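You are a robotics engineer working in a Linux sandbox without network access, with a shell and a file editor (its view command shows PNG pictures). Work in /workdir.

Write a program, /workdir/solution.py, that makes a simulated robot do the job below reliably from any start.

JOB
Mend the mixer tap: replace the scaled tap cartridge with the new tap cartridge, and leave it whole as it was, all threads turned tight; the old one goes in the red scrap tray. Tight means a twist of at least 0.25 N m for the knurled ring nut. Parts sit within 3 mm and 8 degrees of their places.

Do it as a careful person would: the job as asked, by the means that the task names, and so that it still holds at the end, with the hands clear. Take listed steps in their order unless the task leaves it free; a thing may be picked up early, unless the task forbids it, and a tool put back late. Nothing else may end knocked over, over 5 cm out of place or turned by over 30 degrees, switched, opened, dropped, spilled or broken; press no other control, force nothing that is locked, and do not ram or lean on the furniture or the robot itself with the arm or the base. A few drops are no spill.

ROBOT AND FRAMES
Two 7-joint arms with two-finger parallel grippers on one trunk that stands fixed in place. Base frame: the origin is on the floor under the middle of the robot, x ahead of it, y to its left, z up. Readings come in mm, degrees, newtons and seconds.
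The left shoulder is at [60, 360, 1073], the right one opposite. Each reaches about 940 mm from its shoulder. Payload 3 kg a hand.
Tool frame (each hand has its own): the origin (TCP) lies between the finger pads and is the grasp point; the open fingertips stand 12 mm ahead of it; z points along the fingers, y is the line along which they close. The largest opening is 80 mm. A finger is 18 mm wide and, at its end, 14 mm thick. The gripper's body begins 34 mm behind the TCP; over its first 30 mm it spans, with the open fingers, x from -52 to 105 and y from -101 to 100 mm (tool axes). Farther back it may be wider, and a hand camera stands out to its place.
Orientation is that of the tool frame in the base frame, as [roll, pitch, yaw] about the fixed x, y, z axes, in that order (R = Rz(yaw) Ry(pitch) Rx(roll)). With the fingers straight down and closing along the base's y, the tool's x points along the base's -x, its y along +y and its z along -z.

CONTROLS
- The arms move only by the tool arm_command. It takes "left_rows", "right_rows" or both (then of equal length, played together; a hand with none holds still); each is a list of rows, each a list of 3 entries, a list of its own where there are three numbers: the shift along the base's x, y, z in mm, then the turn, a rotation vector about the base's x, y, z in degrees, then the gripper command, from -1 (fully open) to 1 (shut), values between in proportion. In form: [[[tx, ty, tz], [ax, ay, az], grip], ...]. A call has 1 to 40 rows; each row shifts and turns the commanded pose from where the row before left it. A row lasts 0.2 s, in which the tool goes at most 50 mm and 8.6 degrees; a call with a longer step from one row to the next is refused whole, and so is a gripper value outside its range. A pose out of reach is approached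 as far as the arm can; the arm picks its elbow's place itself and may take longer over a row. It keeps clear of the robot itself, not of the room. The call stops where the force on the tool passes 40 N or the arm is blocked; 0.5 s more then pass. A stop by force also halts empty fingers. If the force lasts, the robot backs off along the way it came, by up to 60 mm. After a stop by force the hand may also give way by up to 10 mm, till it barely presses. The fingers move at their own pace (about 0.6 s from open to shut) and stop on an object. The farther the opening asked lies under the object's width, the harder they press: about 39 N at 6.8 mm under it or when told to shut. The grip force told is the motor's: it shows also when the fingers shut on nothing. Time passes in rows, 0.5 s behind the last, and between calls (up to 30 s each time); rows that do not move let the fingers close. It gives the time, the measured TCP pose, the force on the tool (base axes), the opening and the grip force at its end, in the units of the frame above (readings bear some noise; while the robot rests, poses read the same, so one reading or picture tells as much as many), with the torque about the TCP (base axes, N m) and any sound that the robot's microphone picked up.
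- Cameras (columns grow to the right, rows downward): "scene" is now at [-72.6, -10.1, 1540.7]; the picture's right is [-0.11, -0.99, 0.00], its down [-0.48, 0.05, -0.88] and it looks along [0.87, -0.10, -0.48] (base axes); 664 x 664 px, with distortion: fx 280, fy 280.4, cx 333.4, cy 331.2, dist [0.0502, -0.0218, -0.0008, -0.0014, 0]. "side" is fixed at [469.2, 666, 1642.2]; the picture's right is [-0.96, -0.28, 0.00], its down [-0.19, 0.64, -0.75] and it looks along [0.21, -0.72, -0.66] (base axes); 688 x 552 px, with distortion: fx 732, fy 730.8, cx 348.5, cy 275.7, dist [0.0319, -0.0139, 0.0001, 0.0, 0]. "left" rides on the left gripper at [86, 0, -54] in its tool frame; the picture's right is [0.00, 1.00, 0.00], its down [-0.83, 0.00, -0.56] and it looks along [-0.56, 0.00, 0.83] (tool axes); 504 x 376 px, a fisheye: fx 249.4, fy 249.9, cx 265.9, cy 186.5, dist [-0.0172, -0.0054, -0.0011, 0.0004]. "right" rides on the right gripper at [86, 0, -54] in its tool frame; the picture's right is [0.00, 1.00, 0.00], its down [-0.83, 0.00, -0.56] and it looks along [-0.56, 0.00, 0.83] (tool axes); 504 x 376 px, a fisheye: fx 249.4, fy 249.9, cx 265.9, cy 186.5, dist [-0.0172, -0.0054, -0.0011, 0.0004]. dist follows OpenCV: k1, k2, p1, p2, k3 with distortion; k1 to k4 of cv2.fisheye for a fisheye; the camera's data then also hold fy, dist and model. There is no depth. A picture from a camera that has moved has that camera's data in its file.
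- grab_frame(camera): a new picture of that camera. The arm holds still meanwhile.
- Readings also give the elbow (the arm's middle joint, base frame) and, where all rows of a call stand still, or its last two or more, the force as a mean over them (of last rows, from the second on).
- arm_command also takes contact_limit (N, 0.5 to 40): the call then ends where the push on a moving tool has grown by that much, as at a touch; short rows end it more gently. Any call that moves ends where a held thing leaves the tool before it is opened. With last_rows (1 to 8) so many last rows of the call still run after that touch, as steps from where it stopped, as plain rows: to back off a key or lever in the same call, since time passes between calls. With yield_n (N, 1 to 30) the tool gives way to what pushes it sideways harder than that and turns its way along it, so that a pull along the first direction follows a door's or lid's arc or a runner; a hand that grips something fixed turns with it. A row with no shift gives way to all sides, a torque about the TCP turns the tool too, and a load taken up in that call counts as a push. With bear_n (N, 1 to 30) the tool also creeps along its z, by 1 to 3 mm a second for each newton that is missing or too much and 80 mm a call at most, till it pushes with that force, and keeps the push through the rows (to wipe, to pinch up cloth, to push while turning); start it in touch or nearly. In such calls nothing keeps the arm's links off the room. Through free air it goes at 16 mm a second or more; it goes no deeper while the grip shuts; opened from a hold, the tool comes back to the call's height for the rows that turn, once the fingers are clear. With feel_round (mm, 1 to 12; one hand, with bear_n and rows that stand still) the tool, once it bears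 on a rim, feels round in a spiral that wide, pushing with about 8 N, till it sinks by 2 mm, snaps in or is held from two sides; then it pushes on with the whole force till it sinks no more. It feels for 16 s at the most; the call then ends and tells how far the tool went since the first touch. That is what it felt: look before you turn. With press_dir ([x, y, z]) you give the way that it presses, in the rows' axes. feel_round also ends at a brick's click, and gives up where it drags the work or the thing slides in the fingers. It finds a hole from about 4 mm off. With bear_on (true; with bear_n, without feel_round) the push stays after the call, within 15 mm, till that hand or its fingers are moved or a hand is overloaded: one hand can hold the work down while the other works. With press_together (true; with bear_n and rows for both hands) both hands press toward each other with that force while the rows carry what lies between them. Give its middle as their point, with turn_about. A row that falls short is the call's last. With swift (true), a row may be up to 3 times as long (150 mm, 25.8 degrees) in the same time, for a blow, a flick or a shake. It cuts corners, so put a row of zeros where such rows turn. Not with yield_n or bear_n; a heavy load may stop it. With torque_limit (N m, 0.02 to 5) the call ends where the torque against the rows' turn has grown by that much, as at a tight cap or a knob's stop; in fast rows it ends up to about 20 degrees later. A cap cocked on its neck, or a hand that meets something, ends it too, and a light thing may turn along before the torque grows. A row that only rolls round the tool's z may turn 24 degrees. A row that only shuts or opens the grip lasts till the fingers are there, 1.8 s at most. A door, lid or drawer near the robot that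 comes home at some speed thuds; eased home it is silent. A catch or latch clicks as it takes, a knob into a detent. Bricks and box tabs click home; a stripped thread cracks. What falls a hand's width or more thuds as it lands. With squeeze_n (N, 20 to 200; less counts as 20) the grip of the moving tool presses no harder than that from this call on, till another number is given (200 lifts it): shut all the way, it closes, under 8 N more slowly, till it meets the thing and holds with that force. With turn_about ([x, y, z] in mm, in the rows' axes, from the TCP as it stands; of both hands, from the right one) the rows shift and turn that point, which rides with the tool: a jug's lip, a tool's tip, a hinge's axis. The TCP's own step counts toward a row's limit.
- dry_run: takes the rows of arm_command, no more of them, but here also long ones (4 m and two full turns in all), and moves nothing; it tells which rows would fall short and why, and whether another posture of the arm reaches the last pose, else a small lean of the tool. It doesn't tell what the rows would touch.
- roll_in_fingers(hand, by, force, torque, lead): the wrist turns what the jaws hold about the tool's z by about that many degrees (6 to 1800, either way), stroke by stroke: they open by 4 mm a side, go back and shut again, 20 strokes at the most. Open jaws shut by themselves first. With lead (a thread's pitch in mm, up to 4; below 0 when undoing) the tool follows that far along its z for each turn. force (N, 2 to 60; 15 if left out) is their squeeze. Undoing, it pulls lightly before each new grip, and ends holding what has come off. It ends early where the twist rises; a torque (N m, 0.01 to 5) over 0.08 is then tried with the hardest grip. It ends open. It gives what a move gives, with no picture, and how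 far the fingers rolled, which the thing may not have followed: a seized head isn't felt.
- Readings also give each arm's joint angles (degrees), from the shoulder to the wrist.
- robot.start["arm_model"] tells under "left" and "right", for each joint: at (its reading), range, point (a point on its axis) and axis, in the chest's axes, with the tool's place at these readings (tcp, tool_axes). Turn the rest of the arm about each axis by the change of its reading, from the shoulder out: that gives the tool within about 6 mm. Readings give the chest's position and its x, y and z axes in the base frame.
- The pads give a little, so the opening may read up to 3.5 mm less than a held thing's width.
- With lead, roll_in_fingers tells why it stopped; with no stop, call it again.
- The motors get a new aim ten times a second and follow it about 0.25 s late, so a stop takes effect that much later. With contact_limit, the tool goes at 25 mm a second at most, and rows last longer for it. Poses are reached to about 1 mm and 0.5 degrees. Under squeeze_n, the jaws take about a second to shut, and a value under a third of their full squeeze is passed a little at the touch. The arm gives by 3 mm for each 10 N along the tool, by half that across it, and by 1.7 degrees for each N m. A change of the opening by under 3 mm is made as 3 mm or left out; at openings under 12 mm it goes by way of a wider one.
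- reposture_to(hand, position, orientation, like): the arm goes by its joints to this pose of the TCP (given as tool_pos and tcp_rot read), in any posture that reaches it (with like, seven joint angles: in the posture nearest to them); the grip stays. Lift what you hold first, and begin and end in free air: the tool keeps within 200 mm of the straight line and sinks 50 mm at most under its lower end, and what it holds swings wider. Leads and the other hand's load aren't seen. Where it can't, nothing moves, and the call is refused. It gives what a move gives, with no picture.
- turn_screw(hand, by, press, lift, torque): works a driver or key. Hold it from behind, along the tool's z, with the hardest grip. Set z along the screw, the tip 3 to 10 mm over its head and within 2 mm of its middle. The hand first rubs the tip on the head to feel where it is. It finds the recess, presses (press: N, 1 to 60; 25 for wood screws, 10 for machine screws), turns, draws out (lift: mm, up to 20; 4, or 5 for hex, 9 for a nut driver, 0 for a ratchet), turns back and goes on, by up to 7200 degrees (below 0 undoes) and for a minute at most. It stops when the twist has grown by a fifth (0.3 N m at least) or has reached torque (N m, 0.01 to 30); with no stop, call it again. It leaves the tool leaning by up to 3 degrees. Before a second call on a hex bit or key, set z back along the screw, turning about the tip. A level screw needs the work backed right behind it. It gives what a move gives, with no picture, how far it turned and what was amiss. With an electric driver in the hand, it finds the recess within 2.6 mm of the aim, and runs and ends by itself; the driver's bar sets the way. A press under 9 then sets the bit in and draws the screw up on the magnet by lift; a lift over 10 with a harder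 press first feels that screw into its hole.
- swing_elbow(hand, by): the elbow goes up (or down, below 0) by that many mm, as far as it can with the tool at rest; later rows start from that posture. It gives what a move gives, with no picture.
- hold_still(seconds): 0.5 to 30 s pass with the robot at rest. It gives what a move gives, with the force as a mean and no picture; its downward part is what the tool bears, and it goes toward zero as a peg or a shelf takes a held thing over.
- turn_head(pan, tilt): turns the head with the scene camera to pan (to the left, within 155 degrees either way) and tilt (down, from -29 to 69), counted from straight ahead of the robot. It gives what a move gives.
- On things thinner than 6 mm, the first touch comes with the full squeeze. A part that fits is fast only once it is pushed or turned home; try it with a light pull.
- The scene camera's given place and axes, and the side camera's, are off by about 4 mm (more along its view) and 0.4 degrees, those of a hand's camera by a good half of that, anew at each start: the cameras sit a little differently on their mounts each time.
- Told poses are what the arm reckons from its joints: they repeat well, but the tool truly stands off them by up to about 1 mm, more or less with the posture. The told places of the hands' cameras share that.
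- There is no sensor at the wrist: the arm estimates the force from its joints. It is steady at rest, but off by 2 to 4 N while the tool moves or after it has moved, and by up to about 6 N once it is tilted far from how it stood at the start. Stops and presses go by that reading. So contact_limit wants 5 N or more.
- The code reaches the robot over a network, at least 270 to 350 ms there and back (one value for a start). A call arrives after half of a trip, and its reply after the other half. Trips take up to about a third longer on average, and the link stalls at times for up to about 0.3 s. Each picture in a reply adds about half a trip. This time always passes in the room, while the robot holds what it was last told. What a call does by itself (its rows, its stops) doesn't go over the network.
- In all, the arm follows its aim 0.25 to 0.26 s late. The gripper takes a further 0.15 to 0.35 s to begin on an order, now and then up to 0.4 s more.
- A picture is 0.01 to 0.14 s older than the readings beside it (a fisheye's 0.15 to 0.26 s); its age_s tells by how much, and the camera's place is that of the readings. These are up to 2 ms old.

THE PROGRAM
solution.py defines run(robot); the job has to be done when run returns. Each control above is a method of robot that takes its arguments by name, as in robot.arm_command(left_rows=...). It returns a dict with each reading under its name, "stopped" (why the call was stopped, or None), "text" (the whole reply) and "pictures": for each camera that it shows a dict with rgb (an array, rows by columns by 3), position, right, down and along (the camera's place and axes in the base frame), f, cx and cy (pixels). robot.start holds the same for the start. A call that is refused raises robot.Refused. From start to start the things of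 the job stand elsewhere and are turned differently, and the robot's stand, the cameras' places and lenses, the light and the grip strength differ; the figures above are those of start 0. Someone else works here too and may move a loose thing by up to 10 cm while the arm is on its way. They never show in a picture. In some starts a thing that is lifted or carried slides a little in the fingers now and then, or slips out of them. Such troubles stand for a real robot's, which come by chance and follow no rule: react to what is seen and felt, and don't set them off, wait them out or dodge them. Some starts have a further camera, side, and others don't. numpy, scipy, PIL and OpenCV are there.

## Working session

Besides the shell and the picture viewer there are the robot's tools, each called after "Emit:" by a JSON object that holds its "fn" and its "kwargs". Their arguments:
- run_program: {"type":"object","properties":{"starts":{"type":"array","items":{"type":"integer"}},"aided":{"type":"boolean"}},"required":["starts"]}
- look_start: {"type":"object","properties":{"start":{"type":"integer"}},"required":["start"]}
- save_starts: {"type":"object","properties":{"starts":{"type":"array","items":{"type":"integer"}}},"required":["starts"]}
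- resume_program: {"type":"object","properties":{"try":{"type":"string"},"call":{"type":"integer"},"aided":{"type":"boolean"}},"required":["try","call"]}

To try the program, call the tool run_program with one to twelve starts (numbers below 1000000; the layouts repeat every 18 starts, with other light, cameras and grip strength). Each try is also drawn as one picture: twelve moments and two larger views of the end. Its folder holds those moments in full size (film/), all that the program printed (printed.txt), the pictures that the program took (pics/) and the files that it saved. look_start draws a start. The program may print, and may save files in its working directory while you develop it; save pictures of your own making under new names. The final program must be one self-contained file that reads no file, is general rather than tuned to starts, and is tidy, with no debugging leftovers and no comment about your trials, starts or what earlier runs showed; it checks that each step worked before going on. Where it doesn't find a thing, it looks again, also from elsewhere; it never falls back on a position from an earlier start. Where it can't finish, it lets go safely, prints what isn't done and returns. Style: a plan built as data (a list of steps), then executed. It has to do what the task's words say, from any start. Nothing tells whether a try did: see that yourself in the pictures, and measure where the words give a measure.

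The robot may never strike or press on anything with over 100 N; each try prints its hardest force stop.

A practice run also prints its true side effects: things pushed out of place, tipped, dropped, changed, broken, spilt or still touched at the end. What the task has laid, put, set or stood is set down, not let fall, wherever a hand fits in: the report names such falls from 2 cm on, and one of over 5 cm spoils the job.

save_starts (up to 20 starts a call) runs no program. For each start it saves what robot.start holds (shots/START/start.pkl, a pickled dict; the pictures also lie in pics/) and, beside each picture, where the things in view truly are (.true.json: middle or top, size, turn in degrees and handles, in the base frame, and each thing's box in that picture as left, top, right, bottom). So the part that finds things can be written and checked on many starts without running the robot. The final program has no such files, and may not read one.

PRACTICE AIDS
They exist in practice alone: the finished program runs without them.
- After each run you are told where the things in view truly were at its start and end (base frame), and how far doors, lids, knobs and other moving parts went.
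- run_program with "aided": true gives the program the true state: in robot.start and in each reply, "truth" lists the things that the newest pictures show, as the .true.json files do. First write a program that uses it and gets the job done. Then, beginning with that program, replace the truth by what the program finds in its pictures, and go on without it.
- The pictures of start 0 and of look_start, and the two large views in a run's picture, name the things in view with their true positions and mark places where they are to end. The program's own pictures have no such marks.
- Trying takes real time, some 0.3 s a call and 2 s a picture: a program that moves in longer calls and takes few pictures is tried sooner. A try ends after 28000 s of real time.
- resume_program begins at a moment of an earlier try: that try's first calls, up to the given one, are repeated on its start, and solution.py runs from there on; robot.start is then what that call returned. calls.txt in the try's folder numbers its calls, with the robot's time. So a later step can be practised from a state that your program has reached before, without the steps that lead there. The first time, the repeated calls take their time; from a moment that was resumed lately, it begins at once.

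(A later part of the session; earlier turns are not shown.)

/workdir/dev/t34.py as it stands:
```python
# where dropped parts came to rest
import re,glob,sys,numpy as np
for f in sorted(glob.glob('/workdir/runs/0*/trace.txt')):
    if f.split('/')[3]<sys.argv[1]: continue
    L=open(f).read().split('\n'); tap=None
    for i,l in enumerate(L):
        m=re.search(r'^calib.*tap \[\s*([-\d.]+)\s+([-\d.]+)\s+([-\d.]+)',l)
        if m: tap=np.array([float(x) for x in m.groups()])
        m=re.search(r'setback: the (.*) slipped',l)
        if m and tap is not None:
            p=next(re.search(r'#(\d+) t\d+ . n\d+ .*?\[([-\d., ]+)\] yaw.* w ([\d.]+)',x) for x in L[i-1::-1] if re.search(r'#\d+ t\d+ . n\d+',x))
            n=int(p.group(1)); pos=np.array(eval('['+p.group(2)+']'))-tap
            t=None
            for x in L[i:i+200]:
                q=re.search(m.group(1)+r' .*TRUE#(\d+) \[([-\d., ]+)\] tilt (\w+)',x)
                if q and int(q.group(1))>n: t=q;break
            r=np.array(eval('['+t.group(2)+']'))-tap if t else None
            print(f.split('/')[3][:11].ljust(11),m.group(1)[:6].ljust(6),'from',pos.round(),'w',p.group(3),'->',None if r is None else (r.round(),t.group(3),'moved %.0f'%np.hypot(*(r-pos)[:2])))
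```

```bash
cd /workdir/dev; ls; ls ../runs | tail -20; python3 t34.py 034; cat ../runs/034_start10019/printed.txt | tail -30
```

```text
at.sh
build.sh
calib.pkl
calib0.py
calib2.pkl
cam.py
core.py
debug.py
e1.py
e10.py
e11.py
e12.py
e13.py
e14.py
e15.py
e16.py
e17.py
e18.py
e2.py
e3.py
e4.py
e5.py
e6.py
e7.py
e8.py
e9.py
final_033.py
kin.py
lib.py
m.png
mont.py
pr.sh
sb.sh
seg.sh
src
src_021
src_027
sub.py
t1.py
t10.py
t11.py
t12.py
t13.py
t14.py
t15.py
t16.py
t17.py
t18.py
t19.py
t2.py
t20.py
t21.py
t22.py
t23.py
t24.py
t25.py
t26.py
t27.py
t28.py
t29.py
t3.py
t30.py
t31.py
t32.py
t33.py
t34.py
t35.py
t36.py
t37.py
t38.py
t39.py
t4.py
t5.py
t6.py
t7.py
t8.py
t9.py
th.py
util.py
vplane.py
028_start43
028_start44
029_start37
030_start37
031_start45
031_start46
031_start47
033_start10008
033_start10009
033_start10010
033_start10011
033_start10012
033_start10013
033_start10014
033_start10015
033_start10016
033_start10017
033_start10018
033_start10019
034_start10019
034_start10 dome   from [116. 316.  56.] w 9.4 -> (array([ 96., 338.,  17.]), '0', 'moved 30')
034_start10 ring n from [ -4. 201. 148.] w 22.2 -> (array([-695.,  256., -899.]), '0', 'moved 693')
find the tap and the things around it
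measure where the tap stands
pull off the lever
pull off the dome
  setback: the dome slipped
unscrew the ring nut
  setback: the ring nut slipped
Stopping, as the ring nut is nowhere to be seen. Not done: unscrew the ring nut; put the scaled cartridge into the tray; seat the new cartridge; screw the ring nut tight; push the dome on; push the lever on; clear the hands.
```

```bash
cd /workdir/dev; wc -l src/*.py; cat src/60_handling.py
```

```text
   23 src/00_head.py
  260 src/10_geometry.py
   69 src/15_shapes.py
  325 src/20_vision.py
   78 src/25_things.py
  198 src/30_arm.py
  271 src/40_scene.py
  257 src/50_planning.py
  223 src/60_handling.py
  298 src/70_job.py
 2002 total


# ---------------------------------------------------------------------------------------------
# Finding, picking up and setting down
# ---------------------------------------------------------------------------------------------

SEEN, SURE = 0.25, 0.45         # qualities of a fit that is worth a closer look, and of one to go by


class Handler:
    """Both arms at the worktop. One of them works at a time; the main one is nearest to the tap."""

    def __init__(self, robot):
        readings = dict(robot.start)
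        self.arms = [Arm(robot, side, readings) for side in ("left", "right")]
        self.main = self.arms[0]
        self.scene = Scene()

    def reluctance(self, arm):
        """The cost of using an arm other than the main one."""
        return 0 if arm is self.main else 10

    def go(self, arm, goal):
        arm.follow(route(arm, goal, self.scene), arm.pace)
        arm.raise_elbow()
        if arm.misses(goal) > 25:
            raise Setback(f"the {arm.side} arm went astray")
        arm.settle(goal, tolerance=4)

    def retire(self, arm):
        if not arm.retired:
            self.go(arm, arm.rest)

    def travel(self, arm, goal):
        for other in self.arms:
            if other is not arm:
                self.retire(other)
        self.go(arm, goal)

    def look_from(self, arm, pose):
        arm.jaws(80, now=False)
        self.travel(arm, pose)
        return arm.view()

    def look_at(self, point, size, ranges, earlier=None):
        """A view of a point by whichever arm is better placed; None if neither can."""
        choices = []
        for arm in self.arms:
            cost, pose = viewpoint(arm, self.scene, point, size, ranges, earlier)
            choices.append((cost + 10 * arm.retired + self.reluctance(arm), arm, pose))
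        cost, arm, pose = min(choices, key=lambda choice: choice[0])
        return self.look_from(arm, pose) if np.isfinite(cost) else None

    def inspect(self, thing, point, follow_up=True):
        """Looks closely, from two sides, at a point; returns whether a thing was found there."""
        scene, size, views = self.scene, thing.shape.radius, []
        for _ in range(2):
            ranges = max(75, 1.4 * size) * np.array([1, 1.3, 1.7, 2.3, 3])
            views.append(self.look_at(point, size, ranges, views[0].eye if views else None))
            if not views[-1]:
                return False
        (fit, *_), evidences = scene.sightings(thing, views, 2, also=[point])
        if fit.quality > SURE and norm(fit.body.middle[:2] - point[:2]) > 60 and follow_up:
            return self.inspect(thing, fit.body.middle, follow_up=False)
        if isinstance(thing, Part) and fit.quality < 0.85:
            others = [scene.match(thing, fit.body.middle if fit.quality > SEEN else point, evidences, True)]
            if norm((point - origin(scene.tap))[:2]) < 70:
                others.append(scene.match_on_tap(thing, evidences))
            fit = max([fit, *others], key=lambda other: other.score * (1.12 if other is fit else 1))
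        if fit.quality < SURE:
            return False
        thing.pose, thing.state = fit.body.pose, LOOSE
        if isinstance(thing, Part) and np.less(thing.difference(scene.seat(thing)), (8, 8)).all():
            thing.pose, thing.state = scene.seat(thing), ON_TAP
        return True

    def locate(self, thing):
        """Finds out just where a thing is, searching the worktop if need be."""
        if thing.state not in (LOST, GLIMPSED):
            return
        if thing.state == GLIMPSED and self.inspect(thing, thing.middle):
            return
        scene, thing.state, view, looked = self.scene, LOST, None, []
        for point in scene.lookouts(thing.middle):
            view = self.look_at(point, 200, [170, 215], view and view.eye)
            for fit in scene.sightings(thing, [view], 4)[0] if view else ():
                middle = fit.body.middle
                if fit.quality > SEEN and all(norm(middle - other) > 25 for other in looked):
                    if self.inspect(thing, middle):
                        return
                    looked.append(middle)
        if not self.inspect(thing, origin(scene.tap) + 140 * UP):
            raise GiveUp(f"the {thing.name} is nowhere to be seen")

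    def confirm(self, arm, thing):
        """Makes sure that a thing still lies where it is thought to."""
        view = arm.view()
        evidences = [self.scene.evidence(view, thing)]
        fit = refine(thing, evidences, freedom(thing, thing.pose, 4, 8), (2.5, 1.2, 0.6), stiffness=0.5)
        shifted, turned = thing.difference(fit.body.pose)
        slant = np.tan(np.radians(np.clip(angle_between(view.eye - thing.middle, UP), 45, 80)))
        doubt = slant * (2 if arm is self.main else 6)      # only the main hand's camera is calibrated
        if fit.quality < 0.8 * SURE or shifted > doubt + 8 or turned > 20:
            thing.state = GLIMPSED
            raise Setback(f"the {thing.name} is not where it was")
        if shifted > doubt or turned > doubt:
            thing.pose = fit.body.pose
        eye = place(invert(thing.pose), view.eye)[0] * [1, 1, 0]
        if thing.key and thing.stance(thing.pose) == UPRIGHT and eye @ thing.key > max(45, 0.57 * norm(eye)):
            scores = np.array([turned.score for turned in quarter_turns(fit.body, evidences)])
            if scores.argmax():
                thing.pose = thing.pose @ turn(z=90 * (scores + [0, 3, 0, 0]).argmax())
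                raise Setback(f"the key of the {thing.name} is on another side")

    def check_hold(self, arm):
        """Looks whether the load has slid or turned in the jaws."""
        part = arm.load
        evidences = [self.scene.evidence(arm.view(), part)]
        spread = [1.2, 0.3, 4, 0, 6, 0, 4 * part.keyed]
        fit = max((refine(Body(part.shape, shift(z=-sag) @ part.pose), evidences, spread, axes=arm.pose,
                          stiffness=2) for sag in (0, 6, 12)), key=lambda fit: fit.score)
        x, _, z = origin(invert(arm.pose) @ fit.body.pose @ arm.grasp)
        change = turn_between(EYE, invert(part.pose) @ fit.body.pose)
        if abs(x) > 2.8 or abs(z) > 3.5 or norm(change[:2]) > 4:
            part.pose = fit.body.pose
        elif part.keyed:
            part.pose = part.pose @ turn(z=change[2])
        arm.grasp = invert(part.pose) @ arm.pose

    def pick(self, part, grip):
        arm = grip.arm
        arm.jaws(grip.opening, now=False)
        self.travel(arm, part.pose @ grip.grasp @ shift(z=-APPROACH))
        if part.state != ON_TAP:
            self.confirm(arm, part)
        self.seize(part, grip)
        arm.hold(part, grip.grasp)
        if not self.lift(arm):
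            raise Setback(f"the {part.name} is stuck")

    def seize(self, part, grip):
        """Goes the last stretch to a part and shuts the jaws on it."""
        arm, goal = grip.arm, part.pose @ grip.grasp
        arm.settle(goal @ shift(z=-APPROACH), tolerance=1.5)
        if not arm.creep(goal, limit=8):
            arm.settle(goal)
            arm.jaws(0)
            if abs(arm.opening + 1 - grip.width) < 3 or grip.width == ROUGH and arm.opening > 4:
                return
        for thing in self.scene.things.values():
            if thing.state == LOOSE and thing.distance(origin(goal)) < 60:
                thing.state = GLIMPSED
        raise Setback(f"the jaws did not get hold of the {part.name}")

    def lift(self, arm, limit=40):
        """Draws the load slowly off the tap, or out from under the spout; lets go of it if it is fast."""
        part, scene = arm.load, self.scene
        if scene.on_axis(part, 30):
            if arm.follow([shift(z=24) @ arm.pose], 2, contact_limit=limit):
                arm.release()
        else:
            outward = shift(*np.outer(-unit(arm.pose[:3, 2] * [1, 1, 0]), np.arange(0, 64, 4))) @ shift(z=3)
            clear = Relief(scene.bodies()[1:2], scene.level, margin=4).lack(outward @ arm.pose, arm.skin) < 3
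            if clear.argmax():
                arm.follow(outward[[0, clear.argmax()]] @ arm.pose, 4, contact_limit=8)
        return part.state == HELD

    def back_off(self, arm):
        arm.follow([arm.pose @ shift(z=-APPROACH)], 15)

    def carry(self, part, move, into=None):
        """Takes a part, unless it is held already, and sets it down, perhaps into another thing."""
        arm = move.grip.arm
        if part.state != HELD:
            self.pick(part, move.grip)
        self.travel(arm, shift(z=30) @ move.pose)
        if into:
            self.confirm(arm, into)
        arm.follow([shift(z=-1.5) @ move.pose], 3, contact_limit=6)
        if arm.pose[2, 3] > move.pose[2, 3] + 16:
            raise Setback(f"something is in the way of the {part.name}")
        arm.release(move.grip.opening - arm.opening)
        self.back_off(arm)
        if angle_between(part.pose[:3, 2], UP) < 4 and move.grip.width != ROUGH:
            part.pose = moved_to(turn(*swing(part.pose[:3, 2], UP)) @ part.pose, origin(part.pose))
            part.pose[2, 3], part.state = self.scene.supports(part).at(origin(part.pose)), LOOSE
            self.confirm(arm, part)

    def options(self, part, choice=all_grasps):
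        """The grips that may move a part: the one it is held in, if it is."""
        for arm in self.arms:
            if arm.load is part:
                return [Grip(arm, arm.grasp, arm.width, min(arm.width + 18, 80), 0)]
        grasps, widths, costs = choice(part)
        found = [grip for arm in self.arms
                 for grip in grips(arm, self.scene, part, grasps, widths, costs + self.reluctance(arm))]
        return sorted(found, key=lambda grip: grip.cost)

    def rearrange(self, part, arm):
        """Moves a part to a free spot within an arm's reach, and as far toward upright as one grip allows."""
        spots = free_spots(self.scene, part, arm)
        part.haunts += (replace(part),)
        as_it_lies = 300 * (np.arange(4) != part.stance(part.pose))
        for choice, stance_costs in ((all_grasps, (0, 100, 200, 300)), (rough_grasps, as_it_lies)):
            if move := plan_move(self.scene, part, self.options(part, choice), *spots, stance_costs):
                return self.carry(part, move)
        if part.state != HELD:
            part.state = GLIMPSED
        raise Setback(f"there is no way to move the {part.name}")

    def recover(self):
        """Frees the hands after a setback."""
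        for arm in self.arms:
            if arm.load and self.lift(arm):
                self.check_hold(arm)
                continue
            if arm.grip == 1 and arm.opening > 4:
                arm.jaws(arm.opening + 14)
            if self.scene.relief(margin=6).lack(arm.pose, hand_points(arm.opening)) > -5:
                self.back_off(arm)
        for part in self.scene.things.values():
            if part.state == LOST and isinstance(part, Part) and self.scene.on_axis(part, 60):
                part.pose, part.state = shift(z=part.mouth) @ self.scene.seat(part), GLIMPSED
```

```bash
cd /workdir/dev; cat src/70_job.py
```

```text
# ---------------------------------------------------------------------------------------------
# The job
# ---------------------------------------------------------------------------------------------

TIGHT = 0.45            # N m of measured twist; the job asks for 0.25, and the reading is rough
SEATED = 1.6            # how far above its seat a part may stand


class Job(Handler):
    """The steps of the job. Each goes by where its part is, so it can be begun afresh at any point."""

    def survey(self):
        """Finds the tap, the worktop's outline and what else stands on it."""
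        scene, views = self.scene, [arm.first_view for arm in self.arms]
        other_looks = itertools.product((-60, 120), self.arms)
        fit = find_tap(views)
        while not fit or fit.quality < 0.8 * SEEN:
            angle, arm = next(other_looks, (0, None))
            if not arm:
                raise GiveUp("the tap is nowhere to be seen")
            arm.roll(np.clip(angle, arm.room_to_roll(-1), arm.room_to_roll(1)))
            views.append(arm.view())
            fit = find_tap(views[-1:])
        for name in ("lever", "dome", "ring nut", "scaled cartridge"):
            scene.things[name].state = ON_TAP
        scene.move_tap(fit.body.pose)
        self.main = min(self.arms, key=lambda arm: norm(arm.chain.shoulder - origin(scene.tap)))
        self.glimpse(views)

    def glimpse(self, views):
        """Looks in some views for the worktop's outline and the things that have not been seen yet."""
        for view in views:
            self.scene.chart(view)
        for thing in self.scene.things.values():
            if thing.state == LOST:
                fits, _ = self.scene.sightings(thing, views, 2)
                if fits and fits[0].quality > SEEN:
                    thing.pose, thing.state = fits[0].body.pose, GLIMPSED

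    def measure(self, lever):
        """Gets the tap's height by touch, then its place and the camera's error from close views."""
        scene, arm = self.scene, self.main
        evidence = Evidence(self.look_from(arm, self.over_tap(lever, 215)), beyond=0.3)
        fit = refine(Body(WHOLE_TAP, scene.tap), [evidence], [5, 5, 5, 0, 0, 2, 0], (4, 1.5))
        scene.move_tap(fit.body.pose)
        scene.move_tap(shift(z=self.gauge(lever, force=6, doubt=15)) @ scene.tap)
        views = [self.look_from(arm, self.over_tap(lever, 215, offset)) for offset in (0, 90, 150)]
        bodies = [Body(SLAB, scene.tap), Body(TAP, scene.tap), scene.things["dome"], lever]
        arm.correction, tap = calibrate([Evidence(view) for view in views], bodies)
        if rate(Body(WHOLE_TAP, tap), [Evidence(view, beyond=0.3) for view in views], 1.5).quality < SEEN:
            raise Setback("the tap does not look as it should")
        scene.move_tap(tap)
        scene.learn_speckle(views)
        self.glimpse(views)

    def over_tap(self, part, height, offset=0.0):
        """The main hand's easiest pose on the tap's axis, near a yaw counted from a part's usual one."""
        poses = self.scene.tap @ shift(z=height) @ turn(z=part.spin + offset + YAWS) @ DOWN
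        costs = effort(self.main, self.scene, poses, self.scene.relief(margin=2), hand_points(0) - 60 * UP)
        costs += np.abs(YAWS) / 3
        if not np.isfinite(costs.min()):
            raise GiveUp("the tap is out of reach")
        return poses[costs.argmin()]

    def gauge(self, part, force, doubt=4.0):
        """Presses the fingertips on top of a part on the tap; returns how far it stands above its seat."""
        arm, (height, opening) = self.main, part.crown
        touch = self.over_tap(part, part.seat + height + FINGERTIP)
        above = shift(z=doubt + 14) @ touch
        self.travel(arm, above)
        arm.jaws(opening)
        arm.follow([shift(z=-doubt) @ touch], 3, contact_limit=6)
        arm.bear(min(force, 30))
        if force > 30:
            arm.follow([shift(z=-16) @ arm.pose], 1, contact_limit=force)
        excess = arm.pose[2, 3] - touch[2, 3]
        arm.follow([shift(z=APPROACH) @ touch], 20)
        return excess

    def feel(self, part, force=6, doubt=4.0):
        """Finds out by touch how a part sits on the tap; returns whether it is home."""
        excess = self.gauge(part, force, doubt)
        part.pose = shift(z=excess) @ self.scene.seat(part)
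        if excess < -3:
            part.state = LOST
        return abs(excess) < SEATED

    def usual_grip(self, part):
        """The main arm's best grip for taking a part to or from the tap; None if it has none."""
        return next(iter(grips(self.main, self.scene, part, *usual_grasps(part))), None)

    def grip_on_tap(self, part):
        grip = self.usual_grip(part)
        if not grip:
            raise GiveUp(f"the {part.name} cannot be reached")
        return grip

    def take_off(self, part):
        """Takes a part off the tap and leaves it standing on the worktop, ready to go back."""
        if part.state == ON_TAP and self.scene.setbacks:
            self.feel(part, doubt=15)
        for _ in range(8):
            self.locate(part)
            if part.state == ON_TAP and part.name == "ring nut":
                self.unscrew(part)
            elif part.state == ON_TAP:
                self.pick(part, self.grip_on_tap(part))
            elif part.state == LOOSE and not self.scene.on_axis(part, 40) and self.usual_grip(part):
                return
            self.rearrange(part, self.main)
        raise Setback(f"the {part.name} would not stand")

    def regrip(self, nut, way):
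        """Takes a grip on the nut from which the wrist can roll far: clockwise for way 1."""
        arm = self.main
        height, width = nut.holds[0]
        middle = origin(self.scene.tap) + (nut.seat + NUT_TRAVEL + height) * UP
        if norm(origin(arm.pose) - middle) > 8:
            arm.jaws(width + 14, now=False)
            self.travel(arm, self.over_tap(nut, nut.seat + NUT_TRAVEL + height + APPROACH))
            if arm.creep(moved_to(arm.pose, middle), limit=8):
                raise Setback("the jaws do not get round the ring nut")
        else:
            arm.jaws(width + 14)
        arm.roll(arm.room_to_roll(-way), rise=2 * way)
        arm.settle(moved_to(turn(*swing(arm.pose[:3, 2], -UP)) @ arm.pose, middle))
        arm.jaws(0)
        if abs(arm.opening - width) > 3:
            nut.state = GLIMPSED
            raise Setback("the jaws did not get hold of the ring nut")

    def unscrew(self, nut):
        """Turns the nut under a light pull until it rises freely."""
        arm = self.main
        for _ in range(14):
            self.regrip(nut, -1)
            height = arm.pose[2, 3]
            arm.roll(arm.room_to_roll(-1), rise=4)
            if arm.pose[2, 3] > height + 2.7:
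                nut.pose = arm.pose @ invert(nut.usual_grasp())
                arm.hold(nut, nut.usual_grasp())
                if self.lift(arm, limit=12):
                    return
                nut.pose, nut.state = self.scene.seat(nut), ON_TAP
        raise Setback("the ring nut does not come off")

    def scrap(self, part):
        """Puts a part into the tray, by way of the other arm if that is too far."""
        scene, tray = self.scene, self.scene.things["tray"]
        for _ in range(6):
            self.locate(part)
            if part.state == LOOSE and tray.state == LOOSE and self.lies_in(part, tray):
                return
            if part.state == HELD and tray.state != LOOSE:
                self.rearrange(part, self.main)
            self.locate(tray)
            x, y = grid([-15, 0, 15], [-25, 0, 25])
            spots = place(tray.pose, np.stack([x, y, 0 * x + 4], -1))
            move = plan_move(scene, part, self.options(part), spots, np.hypot(x, y) / 4, (0, 20, 20, 60))
            if move:
                self.carry(part, move, into=tray)
            else:
                self.rearrange(part, min(self.arms, key=lambda arm: norm(arm.chain.shoulder - tray.middle)))
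        raise Setback(f"the {part.name} would not go into the tray")

    @staticmethod
    def lies_in(part, tray):
        return (np.abs(place(invert(tray.pose), part.middle)[0]) < [42, 57, 44]).all()

    def fetch(self, part):
        """Gets a part into the main hand, in the grip with which it goes onto the tap."""
        for _ in range(8):
            self.locate(part)
            grip = self.usual_grip(part) if part.state == LOOSE else None
            if grip:
                self.pick(part, grip)
            if part.state == ON_TAP or self.main.load is part and self.well_held(part):
                return
            self.rearrange(part, self.main)
        raise Setback(f"the {part.name} would not stand")

    def well_held(self, part):
        grasp = self.main.grasp
        return angle_between(grasp[:3, 2], -UP) < 10 and norm(origin(grasp - part.usual_grasp())[:2]) < 7

    def offer(self, part):
        """Lowers the held part onto the tap, feels it into its guide and lets go of it there."""
        arm, seat = self.main, self.scene.seat(part)
        spins = turn(z=[0] if part.keyed else YAWS)
        hands = seat @ spins @ arm.grasp
        costs = effort(arm, self.scene, shift(z=60) @ hands, self.scene.relief(2), hand_points(arm.opening))
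        seat = seat @ spins[np.argmin(costs + norm(turn_between(EYE, spins)) / 10)]
        self.travel(arm, shift(z=max(part.mouth + 18, TAP_TOP - part.seat + 10)) @ seat @ arm.grasp)
        self.check_hold(arm)
        if not self.well_held(part):
            raise Setback(f"the {part.name} has turned in the jaws")
        arm.settle(shift(z=part.mouth + 8) @ seat @ arm.grasp)
        arm.follow([seat @ arm.grasp], 3, contact_limit=7)
        feel, turns = dict(feel_round=3), [dict(yaws=[yaw / 4] * 4 + [0] * 3) for yaw in (5, -10, 14, -18)]
        for search in [{}, feel, *(turns + [feel] if part.keyed else [])]:
            arm.bear(10, **search)
            if part.pose[2, 3] - seat[2, 3] < part.mouth / 2:
                if part.name != "ring nut":
                    arm.bear(22)
                arm.release()
                part.pose, part.state = seat, ON_TAP
                return
        if self.lift(arm):
            self.rearrange(part, arm)
        raise Setback(f"the {part.name} does not go on")

    def screw_down(self, nut):
        """Turns the nut under a light push until it is tight."""
        arm, slack = self.main, []
        for _ in range(12):
            self.regrip(nut, 1)
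            slack.append(arm.twist)
            while arm.room_to_roll(1) > 25 and arm.roll(arm.room_to_roll(1), 12, -2, torque_limit=TIGHT):
                twists = []
                while len(twists) < 8 and max(twists, default=0) < TIGHT:
                    arm.roll(3)
                    twists.append(arm.twist - np.mean(slack))
                if max(twists) >= TIGHT:
                    arm.jaws(arm.opening + 14)
                    return
        raise Setback("the ring nut does not get tight")

    def fit(self, part):
        """Puts a part onto the tap and makes it fast; takes it off again if it does not sit right."""
        self.fetch(part)
        if part.state == HELD:
            self.offer(part)
        if part.name == "ring nut":
            self.screw_down(part)
        self.back_off(self.main)
        for force in (6,) if part.name == "ring nut" else (25, 30, 36):
            if part.state == ON_TAP and self.feel(part, force):
                return
        self.take_off(part)
        raise Setback(f"the {part.name} did not sit right")

    def withdraw(self):
        for arm in self.arms:
            self.retire(arm)

    def let_go(self):
        """Sets down whatever is held, on a free spot or else right below, and clears the hands."""
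        self.recover()
        for arm in self.arms:
            if arm.load and self.scene.setbacks < 4:
                self.rearrange(arm.load, arm)
            elif arm.load:
                arm.creep(shift(z=self.scene.level - arm.pose[2, 3]) @ arm.pose)
                arm.release()
                self.back_off(arm)
        self.withdraw()

    def insist(self, action, *things):
        """Carries out an action, beginning it afresh after each setback."""
        for self.scene.setbacks in range(20):
            try:
                if self.scene.setbacks:
                    self.recover()
                return action(self, *things)
            except (Setback, self.main.robot.Refused) as setback:
                print(f"  setback: {setback}")
        raise GiveUp("there were too many setbacks")


PLAN = [
    ("find the tap and the things around it", Job.survey),
    ("measure where the tap stands", Job.measure, "lever"),
    ("pull off the lever", Job.take_off, "lever"),
    ("pull off the dome", Job.take_off, "dome"),
    ("unscrew the ring nut", Job.take_off, "ring nut"),
    ("put the scaled cartridge into the tray", Job.scrap, "scaled cartridge"),
    ("seat the new cartridge", Job.fit, "new cartridge"),
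    ("screw the ring nut tight", Job.fit, "ring nut"),
    ("push the dome on", Job.fit, "dome"),
    ("push the lever on", Job.fit, "lever"),
    ("clear the hands", Job.withdraw),
]


def run(robot):
    job = Job(robot)
    for index, (what, action, *names) in enumerate(PLAN):
        print(what)
        try:
            job.insist(action, *(job.scene.things[name] for name in names))
        except GiveUp as reason:
            print(f"Stopping, as {reason}. Not done: " + "; ".join(step[0] for step in PLAN[index:]) + ".")
            with contextlib.suppress(GiveUp):
                job.insist(Job.let_go)
            return
    print("The tap is mended.")
```

```bash
cd /workdir/dev; cat src/50_planning.py src/30_arm.py
```

```text
# ---------------------------------------------------------------------------------------------
# Choosing poses and routes
# ---------------------------------------------------------------------------------------------

APPROACH = 45.0         # the straight stretch to and from a grip
ROUGH = 72.0            # the width of a grip that takes a part anyhow
YAWS = np.arange(-180, 180, 15)
LEANS = np.arange(-180, 180, 5)
EXTREMES = np.vstack([rotate(turn(z=YAWS[::2]), np.array([46, 0, -290])), [110, 0, -60],
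                      np.stack(grid([-32, 32], [-101, 101], [-44]), -1)])      # of the wrist and the hand
GIRTH = rotate(turn(z=YAWS), np.outer([20, 40, 60, 80], [1, 0, 0])).reshape(-1, 3)      # round the forearm


def posture(arm, scene, poses, relief):
    """The joint angles for each pose, and by how many mm the arm falls short or runs out of room."""
    joints, misses, forearm = arm.chain.solve(poses)
    below = relief.at(forearm[..., None, :] + GIRTH).max(-1)
    return joints, np.max([misses - 3, (below + 65 - forearm[..., 2]).max(0), 0 * misses,
                           65 - scene.headroom(forearm).min(0),
                           8 - scene.headroom(place(poses, EXTREMES)).min(-1)], axis=0)


def effort(arm, scene, poses, relief, points):
    """What each pose costs an arm; infinite if it is out of reach or the points would hit something."""
    costs = np.full(len(poses), np.inf)
    free = np.flatnonzero(relief.lack(poses, points) < -1)
    if len(free):
        joints, want = posture(arm, scene, poses[free], relief)
        costs[free] = np.where(want > 0, np.inf, arm.chain.strain(joints))
    return costs


def tilt_cost(tilts):
    return np.abs(tilts) / 10 + (tilts / 13) ** 2


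def attitudes(arm, goal):
    """The tool's yaw and tilt now and at a goal, with the yaws counted the way that the wrist can go."""
    poses = np.array([arm.pose, goal])
    tilts = np.array([swing(-UP, pose[:3, 2]) for pose in poses])
    yaws = heading((turn(*-tilts.T) @ poses @ DOWN)[:, :3, 0])
    bearing = wrap(np.diff(heading(origin(poses) - arm.chain.shoulder))[0])
    wanted = bearing - arm.chain.roll_sign * (arm.chain.solve(poses)[0][1, 6] - arm.joints[6])
    yaws[1] = yaws[0] + wanted + wrap(yaws[1] - yaws[0] - wanted)
    return np.column_stack([yaws, tilts])


def glide(arm, corners, ends, relief, clearance):
    """Poses through corners (x, y, yaw, tilt), as low as the relief and the heights at the ends allow."""
    legs = np.diff(corners, axis=0, prepend=corners[:1])
    rows = np.cumsum(np.maximum(norm(legs[:, :2]) / arm.pace, norm(legs[:, 2:]) / 8) + 1e-6)
    count = int(rows[-1]) + 2
    x, y, yaw, *tilt = (np.interp(np.linspace(0, rows[-1], count), rows, values) for values in corners.T)
    poses = shift(x, y) @ turn(*tilt) @ turn(z=yaw) @ DOWN
    heights = np.maximum(relief.lack(poses, arm.skin) + clearance, ends.min())
    heights[[0, -1]] = np.maximum(heights[[0, -1]], ends)
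    apart = np.abs(np.subtract.outer(np.arange(count), np.arange(count)))
    return shift(z=(heights - 1.2 * arm.pace * apart).max(1)) @ poses


def route(arm, goal, scene):
    """Poses that lead to a goal: straight up, across, and straight down. A load is carried low.

    Where the arm would lack reach or headroom, the way bends toward the shoulder or the worktop's
    front, or passes closer to things.
    """
    ends, angles = origin(np.array([arm.pose, goal])), attitudes(arm, goal)
    outward = (ends - arm.chain.shoulder) * [1, 1, 0]
    depths = (unit(outward), norm(outward)), (scene.inward, ends @ scene.inward)
    pulls = [0 * ends] + [way * np.maximum(depth - depth.max() + bend, 0)[:, None]
                          for bend in (50, 100, 160, 230, 300) for way, depth in depths]
    for margin, clearance, strain in ((24, 24, 1), (10, 14, 1), (2, 8, 1), (2, 8, 15)):
        relief = scene.relief(margin, floor=12 if arm.load else 55)
        allowed = posture(arm, scene, arm.pose[None], relief)[1][0] + strain
        for pull in pulls:
            corners = np.hstack([np.array([ends[0], *(ends - pull), ends[1]])[:, :2], angles[[0, 0, 1, 1]]])
            poses = glide(arm, corners, ends[:, 2], relief, clearance)
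            if posture(arm, scene, poses, relief)[1].max() <= allowed:
                return [poses[0], *poses, poses[-1], goal]
    raise Setback(f"there is no way for the {arm.side} arm")


def viewpoint(arm, scene, point, size, ranges, earlier=None):
    """The cost of the best pose for looking at something of a size, unlike an earlier eye, and the pose."""
    ranges, tilts, yaws = grid(ranges, [-30, 0, 30], YAWS)
    poses = shift(*point) @ turn(z=yaws) @ DOWN @ turn(y=tilts) @ shift(z=-ranges)
    rays = place(poses, arm.camera)[:, 0] - point
    way = point + np.linspace(0.15, 1, 16)[:, None, None] * rays
    gaps = np.min([body.distance(way).min(0) for body in scene.bodies() if norm(body.middle - point) > 25], 0)
    costs = (effort(arm, scene, poses, scene.relief(margin=15, floor=60), arm.skin + 15 * UP)
             + 4 * ranges / size + np.abs(tilts) / 4 + 30 * ramp(gaps, 18, -5)
             + norm(turn_between(arm.pose, poses)) / 60 + scene.whims(len(poses)))
    if earlier is not None:
        costs += 30 * ramp(angle_between(rays, earlier - point), 48, 0)
    return costs.min(), poses[costs.argmin()]


@dataclass
class Grip:
    """A way for an arm to hold a part: the hand's pose in the part's frame."""
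    arm: Arm
    grasp: np.ndarray
    width: float
    opening: float
    cost: float


def usual_grasps(part):
    """The grasps with which a part goes onto the tap, their widths and how awkward they are."""
    offsets = YAWS[np.abs(YAWS) <= part.leeway]
    return (part.usual_grasp(offsets), np.full(len(offsets), part.holds[0][1]),
            np.abs(offsets) / (5 if part.keyed else 30))


def all_grasps(part):
    """Grasps across and along a part's axis as it lies, their widths and how awkward they are."""
    up = part.pose[2, :3]
    spins = part.spin + YAWS if abs(up[2]) > 0.9 else heading(up) + YAWS
    height, width = np.transpose(part.holds)
    hold, spin, lean = grid(range(len(height)), spins, LEANS)
    across = shift(z=height[hold]) @ turn(z=spin) @ DOWN @ turn(y=lean)
    spin, lean = grid(spins, [-90, 90])
    along = shift(z=part.length / 2) @ turn(z=spin) @ turn(x=lean) @ shift(z=-part.wall)
    grasps = np.concatenate([across, along])
    widths = np.concatenate([width[hold], np.full(len(along), part.length)])
    hands = part.pose @ grasps
    tilt, slant = angle_between(hands[:, :3, 2], -UP), np.abs(90 - angle_between(hands[:, :3, 1], UP))
    costs = tilt_cost(tilt) + 0.5 * slant + np.concatenate([2 * hold, np.full(len(along), 25)])
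    keep = np.flatnonzero((tilt < 76) & (slant < 35))
    return fitting(part, grasps[keep], widths[keep], costs[keep])


def rough_grasps(part):
    """Ways to catch a part between wide open jaws, skew or shallow, so that it turns as they shut."""
    spine = place(part.pose, [part.shape.middle, *([0, 0, height] for height, _ in part.holds)])
    point, rise, short, yaw, tilt = grid(range(len(spine)), [0, 6], [0, 6, 12], YAWS, range(-60, 31, 10))
    hands = shift(*spine[point].T) @ shift(z=rise) @ turn(z=yaw) @ DOWN @ turn(y=tilt) @ shift(z=-short)
    costs = tilt_cost(tilt) + 2 * (rise + short) + norm(spine[point] - place(part.pose, 15 * UP))
    return fitting(part, invert(part.pose) @ hands, np.full(len(hands), ROUGH), costs)


def fitting(part, grasps, widths, costs):
    """Those of the grasps in which no bit of the part is in the way of the palm or the fingers."""
    x, y, z = np.moveaxis(place(np.float32(invert(grasps)), np.float32(part.shape.skin[::2])), -1, 0)
    at_fingers = (np.abs(x) < 12) & (np.abs(y) > widths[:, None] / 2 + 1) & (z < FINGERTIP + 3)
    keep = ~(at_fingers | (z < -31)).any(1)
    return grasps[keep], widths[keep], costs[keep]


def grips(arm, scene, part, grasps, widths, costs):
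    """Those of the grasps that an arm can take, the best first. The last stretch may go under the spout."""
    slab, tap, *others = scene.bodies(without=part)
    relief, beside_tap = scene.relief(margin=2, without=part), Relief([slab, *others], scene.level, margin=2)
    costs, found = costs + scene.whims(len(costs)), []
    for width in set(widths):
        left = np.flatnonzero(widths == width)
        for opening in sorted({min(80, width + gap) for gap in (26, 16, 8)}, reverse=True):
            hands, skin = part.pose @ grasps[left], hand_points(opening)
            totals = costs[left] + 25 * ramp(opening - width, 25, 5) ** 2
            totals += effort(arm, scene, hands, beside_tap, skin)
            free = np.flatnonzero(np.isfinite(totals))
            totals[free] += effort(arm, scene, hands[free] @ shift(z=-APPROACH), relief, skin)
            free = np.flatnonzero(np.isfinite(totals))
            for index in free[relief.lack(hands[free], skin) > -1]:
                gap = tap.distance(place(hands[index] @ shift(z=[0, -20]), skin).reshape(-1, 3)).min()
                totals[index] += 20 - gap if gap > 2.5 else np.inf
            free = np.isfinite(totals)
            found += [Grip(arm, grasps[index], width, opening, total)
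                      for index, total in zip(left[free], totals[free])]
            left = left[~free]
    return sorted(found, key=lambda grip: grip.cost)


def free_spots(scene, part, arm):
    """Places on bare wood where an arm can easily get at a part, and what each costs."""
    places = Chart.places(scene.level, every=9).reshape(-1, 3)
    room = Chart.depth_in(scene.relief(0, without=part).values < scene.level + 1).at(places)
    inland = scene.inland.at(places)
    keep = (room > part.shape.radius + 25) & (inland > 70) & (Chart(blur(scene.wood, 8)).at(places) > 0.4)
    places, room, inland = places[keep], room[keep], inland[keep]
    offsets = places - origin(scene.tap)
    costs = 0.08 * norm(offsets) + 0.1 * np.maximum(offsets @ scene.inward - 40, 0) + scene.whims(len(places))
    costs += 25 * ramp(inland, 170, 70) + 15 * ramp(room - part.shape.radius, 60, 25)
    if part.stance(part.pose) != UPRIGHT:
        costs += 40 * ramp(room, 150, 70)
    for thing in scene.bodies(part, states=(GLIMPSED,))[2:]:
        costs += 10 * ramp(thing.distance(places), 150, 80)
    joints, misses, _ = arm.chain.solve(shift(*places.T) @ shift(z=100) @ DOWN)
    joints[:, 6] = 0
    costs += np.where(misses < 3, arm.chain.strain(joints), np.inf)
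    best = np.argsort(costs)[:np.isfinite(costs).sum()]
    best = best[np.unique(np.round(places[best] / 54), axis=0, return_index=True)[1]]
    return places[best], costs[best]


@dataclass
class Move:
    """A grip, and the hand's pose for setting the part down from it."""
    grip: Grip
    pose: np.ndarray
    stance: int
    cost: float


def awkwardness(part, poses, stance):
    """How hard the next grip on a part is likely to be, if it is left at these poses."""
    costs = np.zeros(len(poses))
    if stance == LYING or part.keyed:
        side = poses[:, :2, 2 if stance == LYING else 1]        # this should face the robot
        costs += np.maximum(angle_between(side, -origin(poses)[:, :2]) - 35, 0) / 6
    for earlier in part.haunts if stance != UPRIGHT else ():
        apart, turned = earlier.difference(poses)
        costs += 50 * ramp(apart, 200, 0) * ramp(turned, 90, 0)
    return costs


def plan_move(scene, part, options, spots, spot_costs, stance_costs):
    """The best way to set a part down on one of the spots, with one of the grips; None if there is none."""
    if not options or not len(spots):
        return None
    tilts = LEANS[(LEANS >= -45) & (LEANS <= 75)]
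    hands = DOWN @ turn(y=-tilts)
    choices = []
    for grip in options[:600]:
        parts = hands @ invert(grip.grasp)
        stances = part.stance(parts)
        heights = -place(parts, part.shape.skin[::3])[..., 2].min(-1)
        drops = np.maximum(2 - place(hands, hand_points(grip.opening)[::3])[..., 2].min(-1) - heights, 0)
        askew = np.abs(angle_between(parts[:, :3, 2], UP) - np.array([0, 90, 180, 0])[stances])
        costs = grip.cost + np.array(stance_costs)[stances] + tilt_cost(tilts) + 0.6 * askew + 3 * drops
        lowered = shift(z=heights + drops) @ hands
        choices += [(costs[index], grip, lowered[index], stances[index])
                    for index in np.flatnonzero((drops < 8) & np.isfinite(costs))]
    choices.sort(key=lambda choice: choice[0])
    relief, roomy = (scene.relief(margin, without=part) for margin in (8, 26))
    best, tried = None, set()
    spot, yaws = grid(range(len(spots)), YAWS)
    for cost, grip, hand, stance in choices:
        if best and cost + spot_costs.min() >= best.cost or len(tried) >= 24:
            break
        kind = (grip.arm, *np.round(hand[2, [0, 3]] * [50, 0.1]))
        if kind in tried:
            continue
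        tried.add(kind)
        middle = place(hand @ invert(grip.grasp), part.shape.middle)[0] * [1, 1, 0]
        poses = shift(*spots[spot].T) @ turn(z=yaws) @ shift(*-middle) @ hand
        skin = hand_points(grip.opening)[::3]
        load = place(invert(grip.grasp), part.shape.skin[::9])
        costs = effort(grip.arm, scene, shift(z=1.5) @ poses, relief, np.vstack([skin, load]))
        costs += cost + spot_costs[spot] + 0.2 * np.clip(roomy.lack(poses, skin), 0, 100)
        costs += norm(turn_between(part.pose @ grip.grasp, poses)) / 30
        costs += awkwardness(part, poses @ invert(grip.grasp), stance)
        if costs.min() < (best.cost if best else np.inf):
            best = Move(grip, poses[costs.argmin()], stance, costs.min())
    return best


# ---------------------------------------------------------------------------------------------
# The arms
# ---------------------------------------------------------------------------------------------

class Chain:
    """An arm's kinematics, from the model that the robot tells."""
    LEVERAGE = 200.0        # mm of error that count as much as a radian
    STRETCHED = 27.0        # the elbow's angle at full reach

    def __init__(self, start, side):
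        model = start["arm_model"][side]
        chest = pose_from(start["chest position"], start["chest axes"])
        self.home = np.array(model["at"])
        self.low, self.high = np.transpose(model["range"])
        self.low[3] = self.STRETCHED
        self.points = place(chest, np.array(model["point"]))
        self.axes = unit(rotate(chest, np.array(model["axis"])))
        self.tool = chest @ pose_from(model["tcp"], model["tool_axes"])
        self.shoulder = self.points[0]
        self.roll_sign = np.sign(self.axes[6] @ self.tool[:3, 2])

    def forward(self, joints):
        """The tool's poses, and a point and the direction of each joint's axis."""
        frames, points, axes = np.tile(EYE, (len(joints), 1, 1)), [], []
        for point, axis, angles in zip(self.points, self.axes, (joints - self.home).T):
            points.append(rotate(frames, point) + origin(frames))
            axes.append(rotate(frames, axis))
            frames = frames @ shift(*point) @ turn(*np.outer(axis, angles)) @ shift(*-point)
        return frames @ self.tool, np.stack(points, 1), np.stack(axes, 1)

    def solve(self, poses):
        """Easy joint angles for each pose, by how much they miss it, and points along the forearm."""
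        joints = np.tile(self.home, (len(poses), 1))
        bearings = heading(origin(poses) - self.shoulder) - heading(origin(self.tool) - self.shoulder)
        joints[:, 0] += self.axes[0, 2] * wrap(bearings)
        for left in range(18, 0, -1):
            tools, points, axes = self.forward(joints)
            errors = np.hstack([origin(poses) - origin(tools),
                                self.LEVERAGE * np.radians(turn_between(tools, poses))])
            columns = np.dstack([np.cross(axes, origin(tools)[:, None] - points), self.LEVERAGE * axes])
            rows = np.swapaxes(columns, 1, 2)
            ease = np.radians(joints * [-0.2, 0, -0.3, 0, -0.1, 0, 0])[..., None] * (left > 4)
            steps = ease + columns @ np.linalg.solve(rows @ columns + 150 * np.eye(6),
                                                     errors[..., None] - rows @ ease)
            joints += np.clip(np.degrees(steps[..., 0]), -30, 30)
            joints[:, :6] = np.clip(joints[:, :6], self.low[:6], self.high[:6])
        joints[:, 6] = self.low[6] + (joints[:, 6] - self.low[6]) % 360
        housing = points[:, 5] - 80 * axes[:, 5]
        return joints, norm(errors), np.vstack([np.linspace(points[:, 3], points[:, 5], 6), [housing]])

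    def strain(self, joints):
        """A cost that grows toward the ends of the joints' ranges."""
        room = np.minimum(joints - self.low, self.high - joints) * [1, 1, 1, 1, 0.7, 1, 0.6]
        return np.where(room.min(-1) < 10, np.inf, 15 * (ramp(room, 40, 10) ** 2).sum(-1))


class Arm:
    """One arm: its latest readings, its moves, its camera and what it holds."""

    def __init__(self, robot, side, readings):
        self.robot, self.side, self.readings = robot, side, readings
        self.chain = Chain(robot.start, side)
        self.grip = -1.0
        self.correction = EYE
        self.load, self.grasp, self.width = None, EYE, 0.0
        self.first_view = self.view(robot.start)
        self.camera = origin(invert(self.pose) @ self.first_view.told)
        self.rest = moved_to(self.pose, self.chain.shoulder * [1, 1, 0] + [330, 0, self.pose[2, 3]])

    @property
    def pose(self):
        pose = shift(*self.readings[self.side + "_tool_pos"])
        pose[:3, :3] = Rotation.from_euler("xyz", self.readings[self.side + "_tcp_rot"], True).as_matrix()
        return pose

    @property
    def retired(self):
        return bool(norm(origin(self.pose - self.rest)) < 10)

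    @property
    def pace(self):
        """How many mm a row it travels."""
        return 25 if self.load else 40

    @property
    def opening(self):
        return self.readings[self.side + "_opening"]

    @property
    def joints(self):
        return np.array(self.readings[self.side + "_joint angles"])

    @property
    def twist(self):
        """The torque on the tool about the vertical."""
        return self.readings[self.side + "_ft_torque"][2]

    def view(self, reply=None):
        reply = reply or self.robot.grab_frame(camera=self.side)
        hand = Body(hand_shape(round(self.opening)), self.pose)
        return View(reply["pictures"][self.side], hand, self.correction)

    @property
    def skin(self):
        """Points on the hand and its load, in the tool frame."""
        if not self.load:
            return hand_points(80)
        return np.concatenate([hand_points(self.opening), place(invert(self.grasp), self.load.shape.skin)])

    def play(self, steps, **options):
        """Plays rows of (shift, turn); returns whether a limit among the options ended them."""
        rows = [[step[:3], step[3:], float(self.grip)] for step in np.array(steps, float).tolist()]
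        for first in range(0, len(rows), 40):
            reply = self.robot.arm_command(**{self.side + "_rows": rows[first:first + 40]}, **options)
            self.readings.update(reply)
            stopped = reply["stopped"] or ""
            if self.load:
                self.mind_load("left the tool" in stopped)
            if stopped and not options:
                raise Setback(f"the {self.side} arm was {stopped}")
            if stopped:
                return True
        return False

    def mind_load(self, left_the_tool):
        part = self.load
        part.pose = self.pose @ invert(self.grasp)
        if left_the_tool or abs(self.opening - self.width) > 2:
            self.readings.update(self.robot.hold_still(seconds=1.0))
            self.width = self.opening
            if self.opening < 4:
                self.load, part.state = None, LOST
            raise Setback(f"the {part.name} slipped")

    def follow(self, poses, pace, **options):
        """Goes straight from pose to pose, by so many mm a row."""
        steps = []
        for start, goal in itertools.pairwise([self.pose, *poses]):
            step = np.concatenate([origin(goal) - origin(start), turn_between(start, goal)])
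            count = max(1, int(np.ceil(max(norm(step[:3]) / pace, norm(step[3:]) / 8.3))))
            steps += [step / count] * count
        return self.play(steps, **options)

    def misses(self, goal):
        """By how many mm or degrees the tool is off a pose."""
        return max(norm(origin(goal - self.pose)), norm(turn_between(self.pose, goal)))

    def settle(self, goal, tolerance=0.9):
        """Closes the last gap to a pose; it aims a little short, as the arm overshoots."""
        for _ in range(3):
            if self.misses(goal) < tolerance:
                return
            aim = shift(*0.4 * unit(origin(self.pose - goal))) @ goal
            self.follow([aim, aim], pace=8)
        if self.misses(goal) > tolerance + 2:
            raise Setback(f"the {self.side} arm fell short")

    def raise_elbow(self):
        """Swings the elbow back to the top, from where it wanders off in long moves."""
        joints = np.vstack([self.chain.solve(self.pose[None])[0], self.joints])
        easy, actual = self.chain.forward(joints)[1][:, 3]
        if easy[2] > actual[2] + 8:
            self.readings.update(self.robot.swing_elbow(hand=self.side, by=float(easy[2] - actual[2] + 10)))

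    def creep(self, goal, limit=7):
        """Goes slowly; returns whether it met something."""
        return self.follow([goal], pace=4, contact_limit=limit)

    def bear(self, force, yaws=(0,) * 8, **options):
        """Presses along the fingers, while turning by the yaws, one for each row."""
        self.play([[0, 0, 0, 0, 0, yaw] for yaw in yaws], bear_n=force, **options)

    def roll(self, angle, pace=20, rise=0.0, **options):
        """Turns about the tool's own axis; clockwise, as seen from the wrist."""
        count = int(max(abs(angle) / pace, 3 * abs(rise))) + 1
        return self.play([np.array([0, 0, rise, *self.pose[:3, 2] * angle]) / count] * count, **options)

    def room_to_roll(self, way):
        """The angle by which the wrist can easily roll on: clockwise for way 1, back for way -1."""
        end = (self.chain.high[6] - 44) if way * self.chain.roll_sign > 0 else (self.chain.low[6] + 44)
        return (end - self.joints[6]) * self.chain.roll_sign

    def jaws(self, opening, now=True):
        """Sets the opening, now or along with the next move."""
        self.grip = 1 - min(opening, 80) / 40
        if now:
            self.play(np.zeros((1, 6)))

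    def hold(self, part, grasp):
        """Takes note that the jaws hold a part; of the planned grasp, only their own line is sure."""
        x, _, z = origin(invert(part.pose @ grasp) @ self.pose)
        self.load, self.width, self.grasp, part.state = part, self.opening, grasp @ shift(x, 0, z), HELD

    def release(self, clearance=14):
        self.load.state, self.load = GLIMPSED, None
        self.jaws(self.opening + clearance)
```

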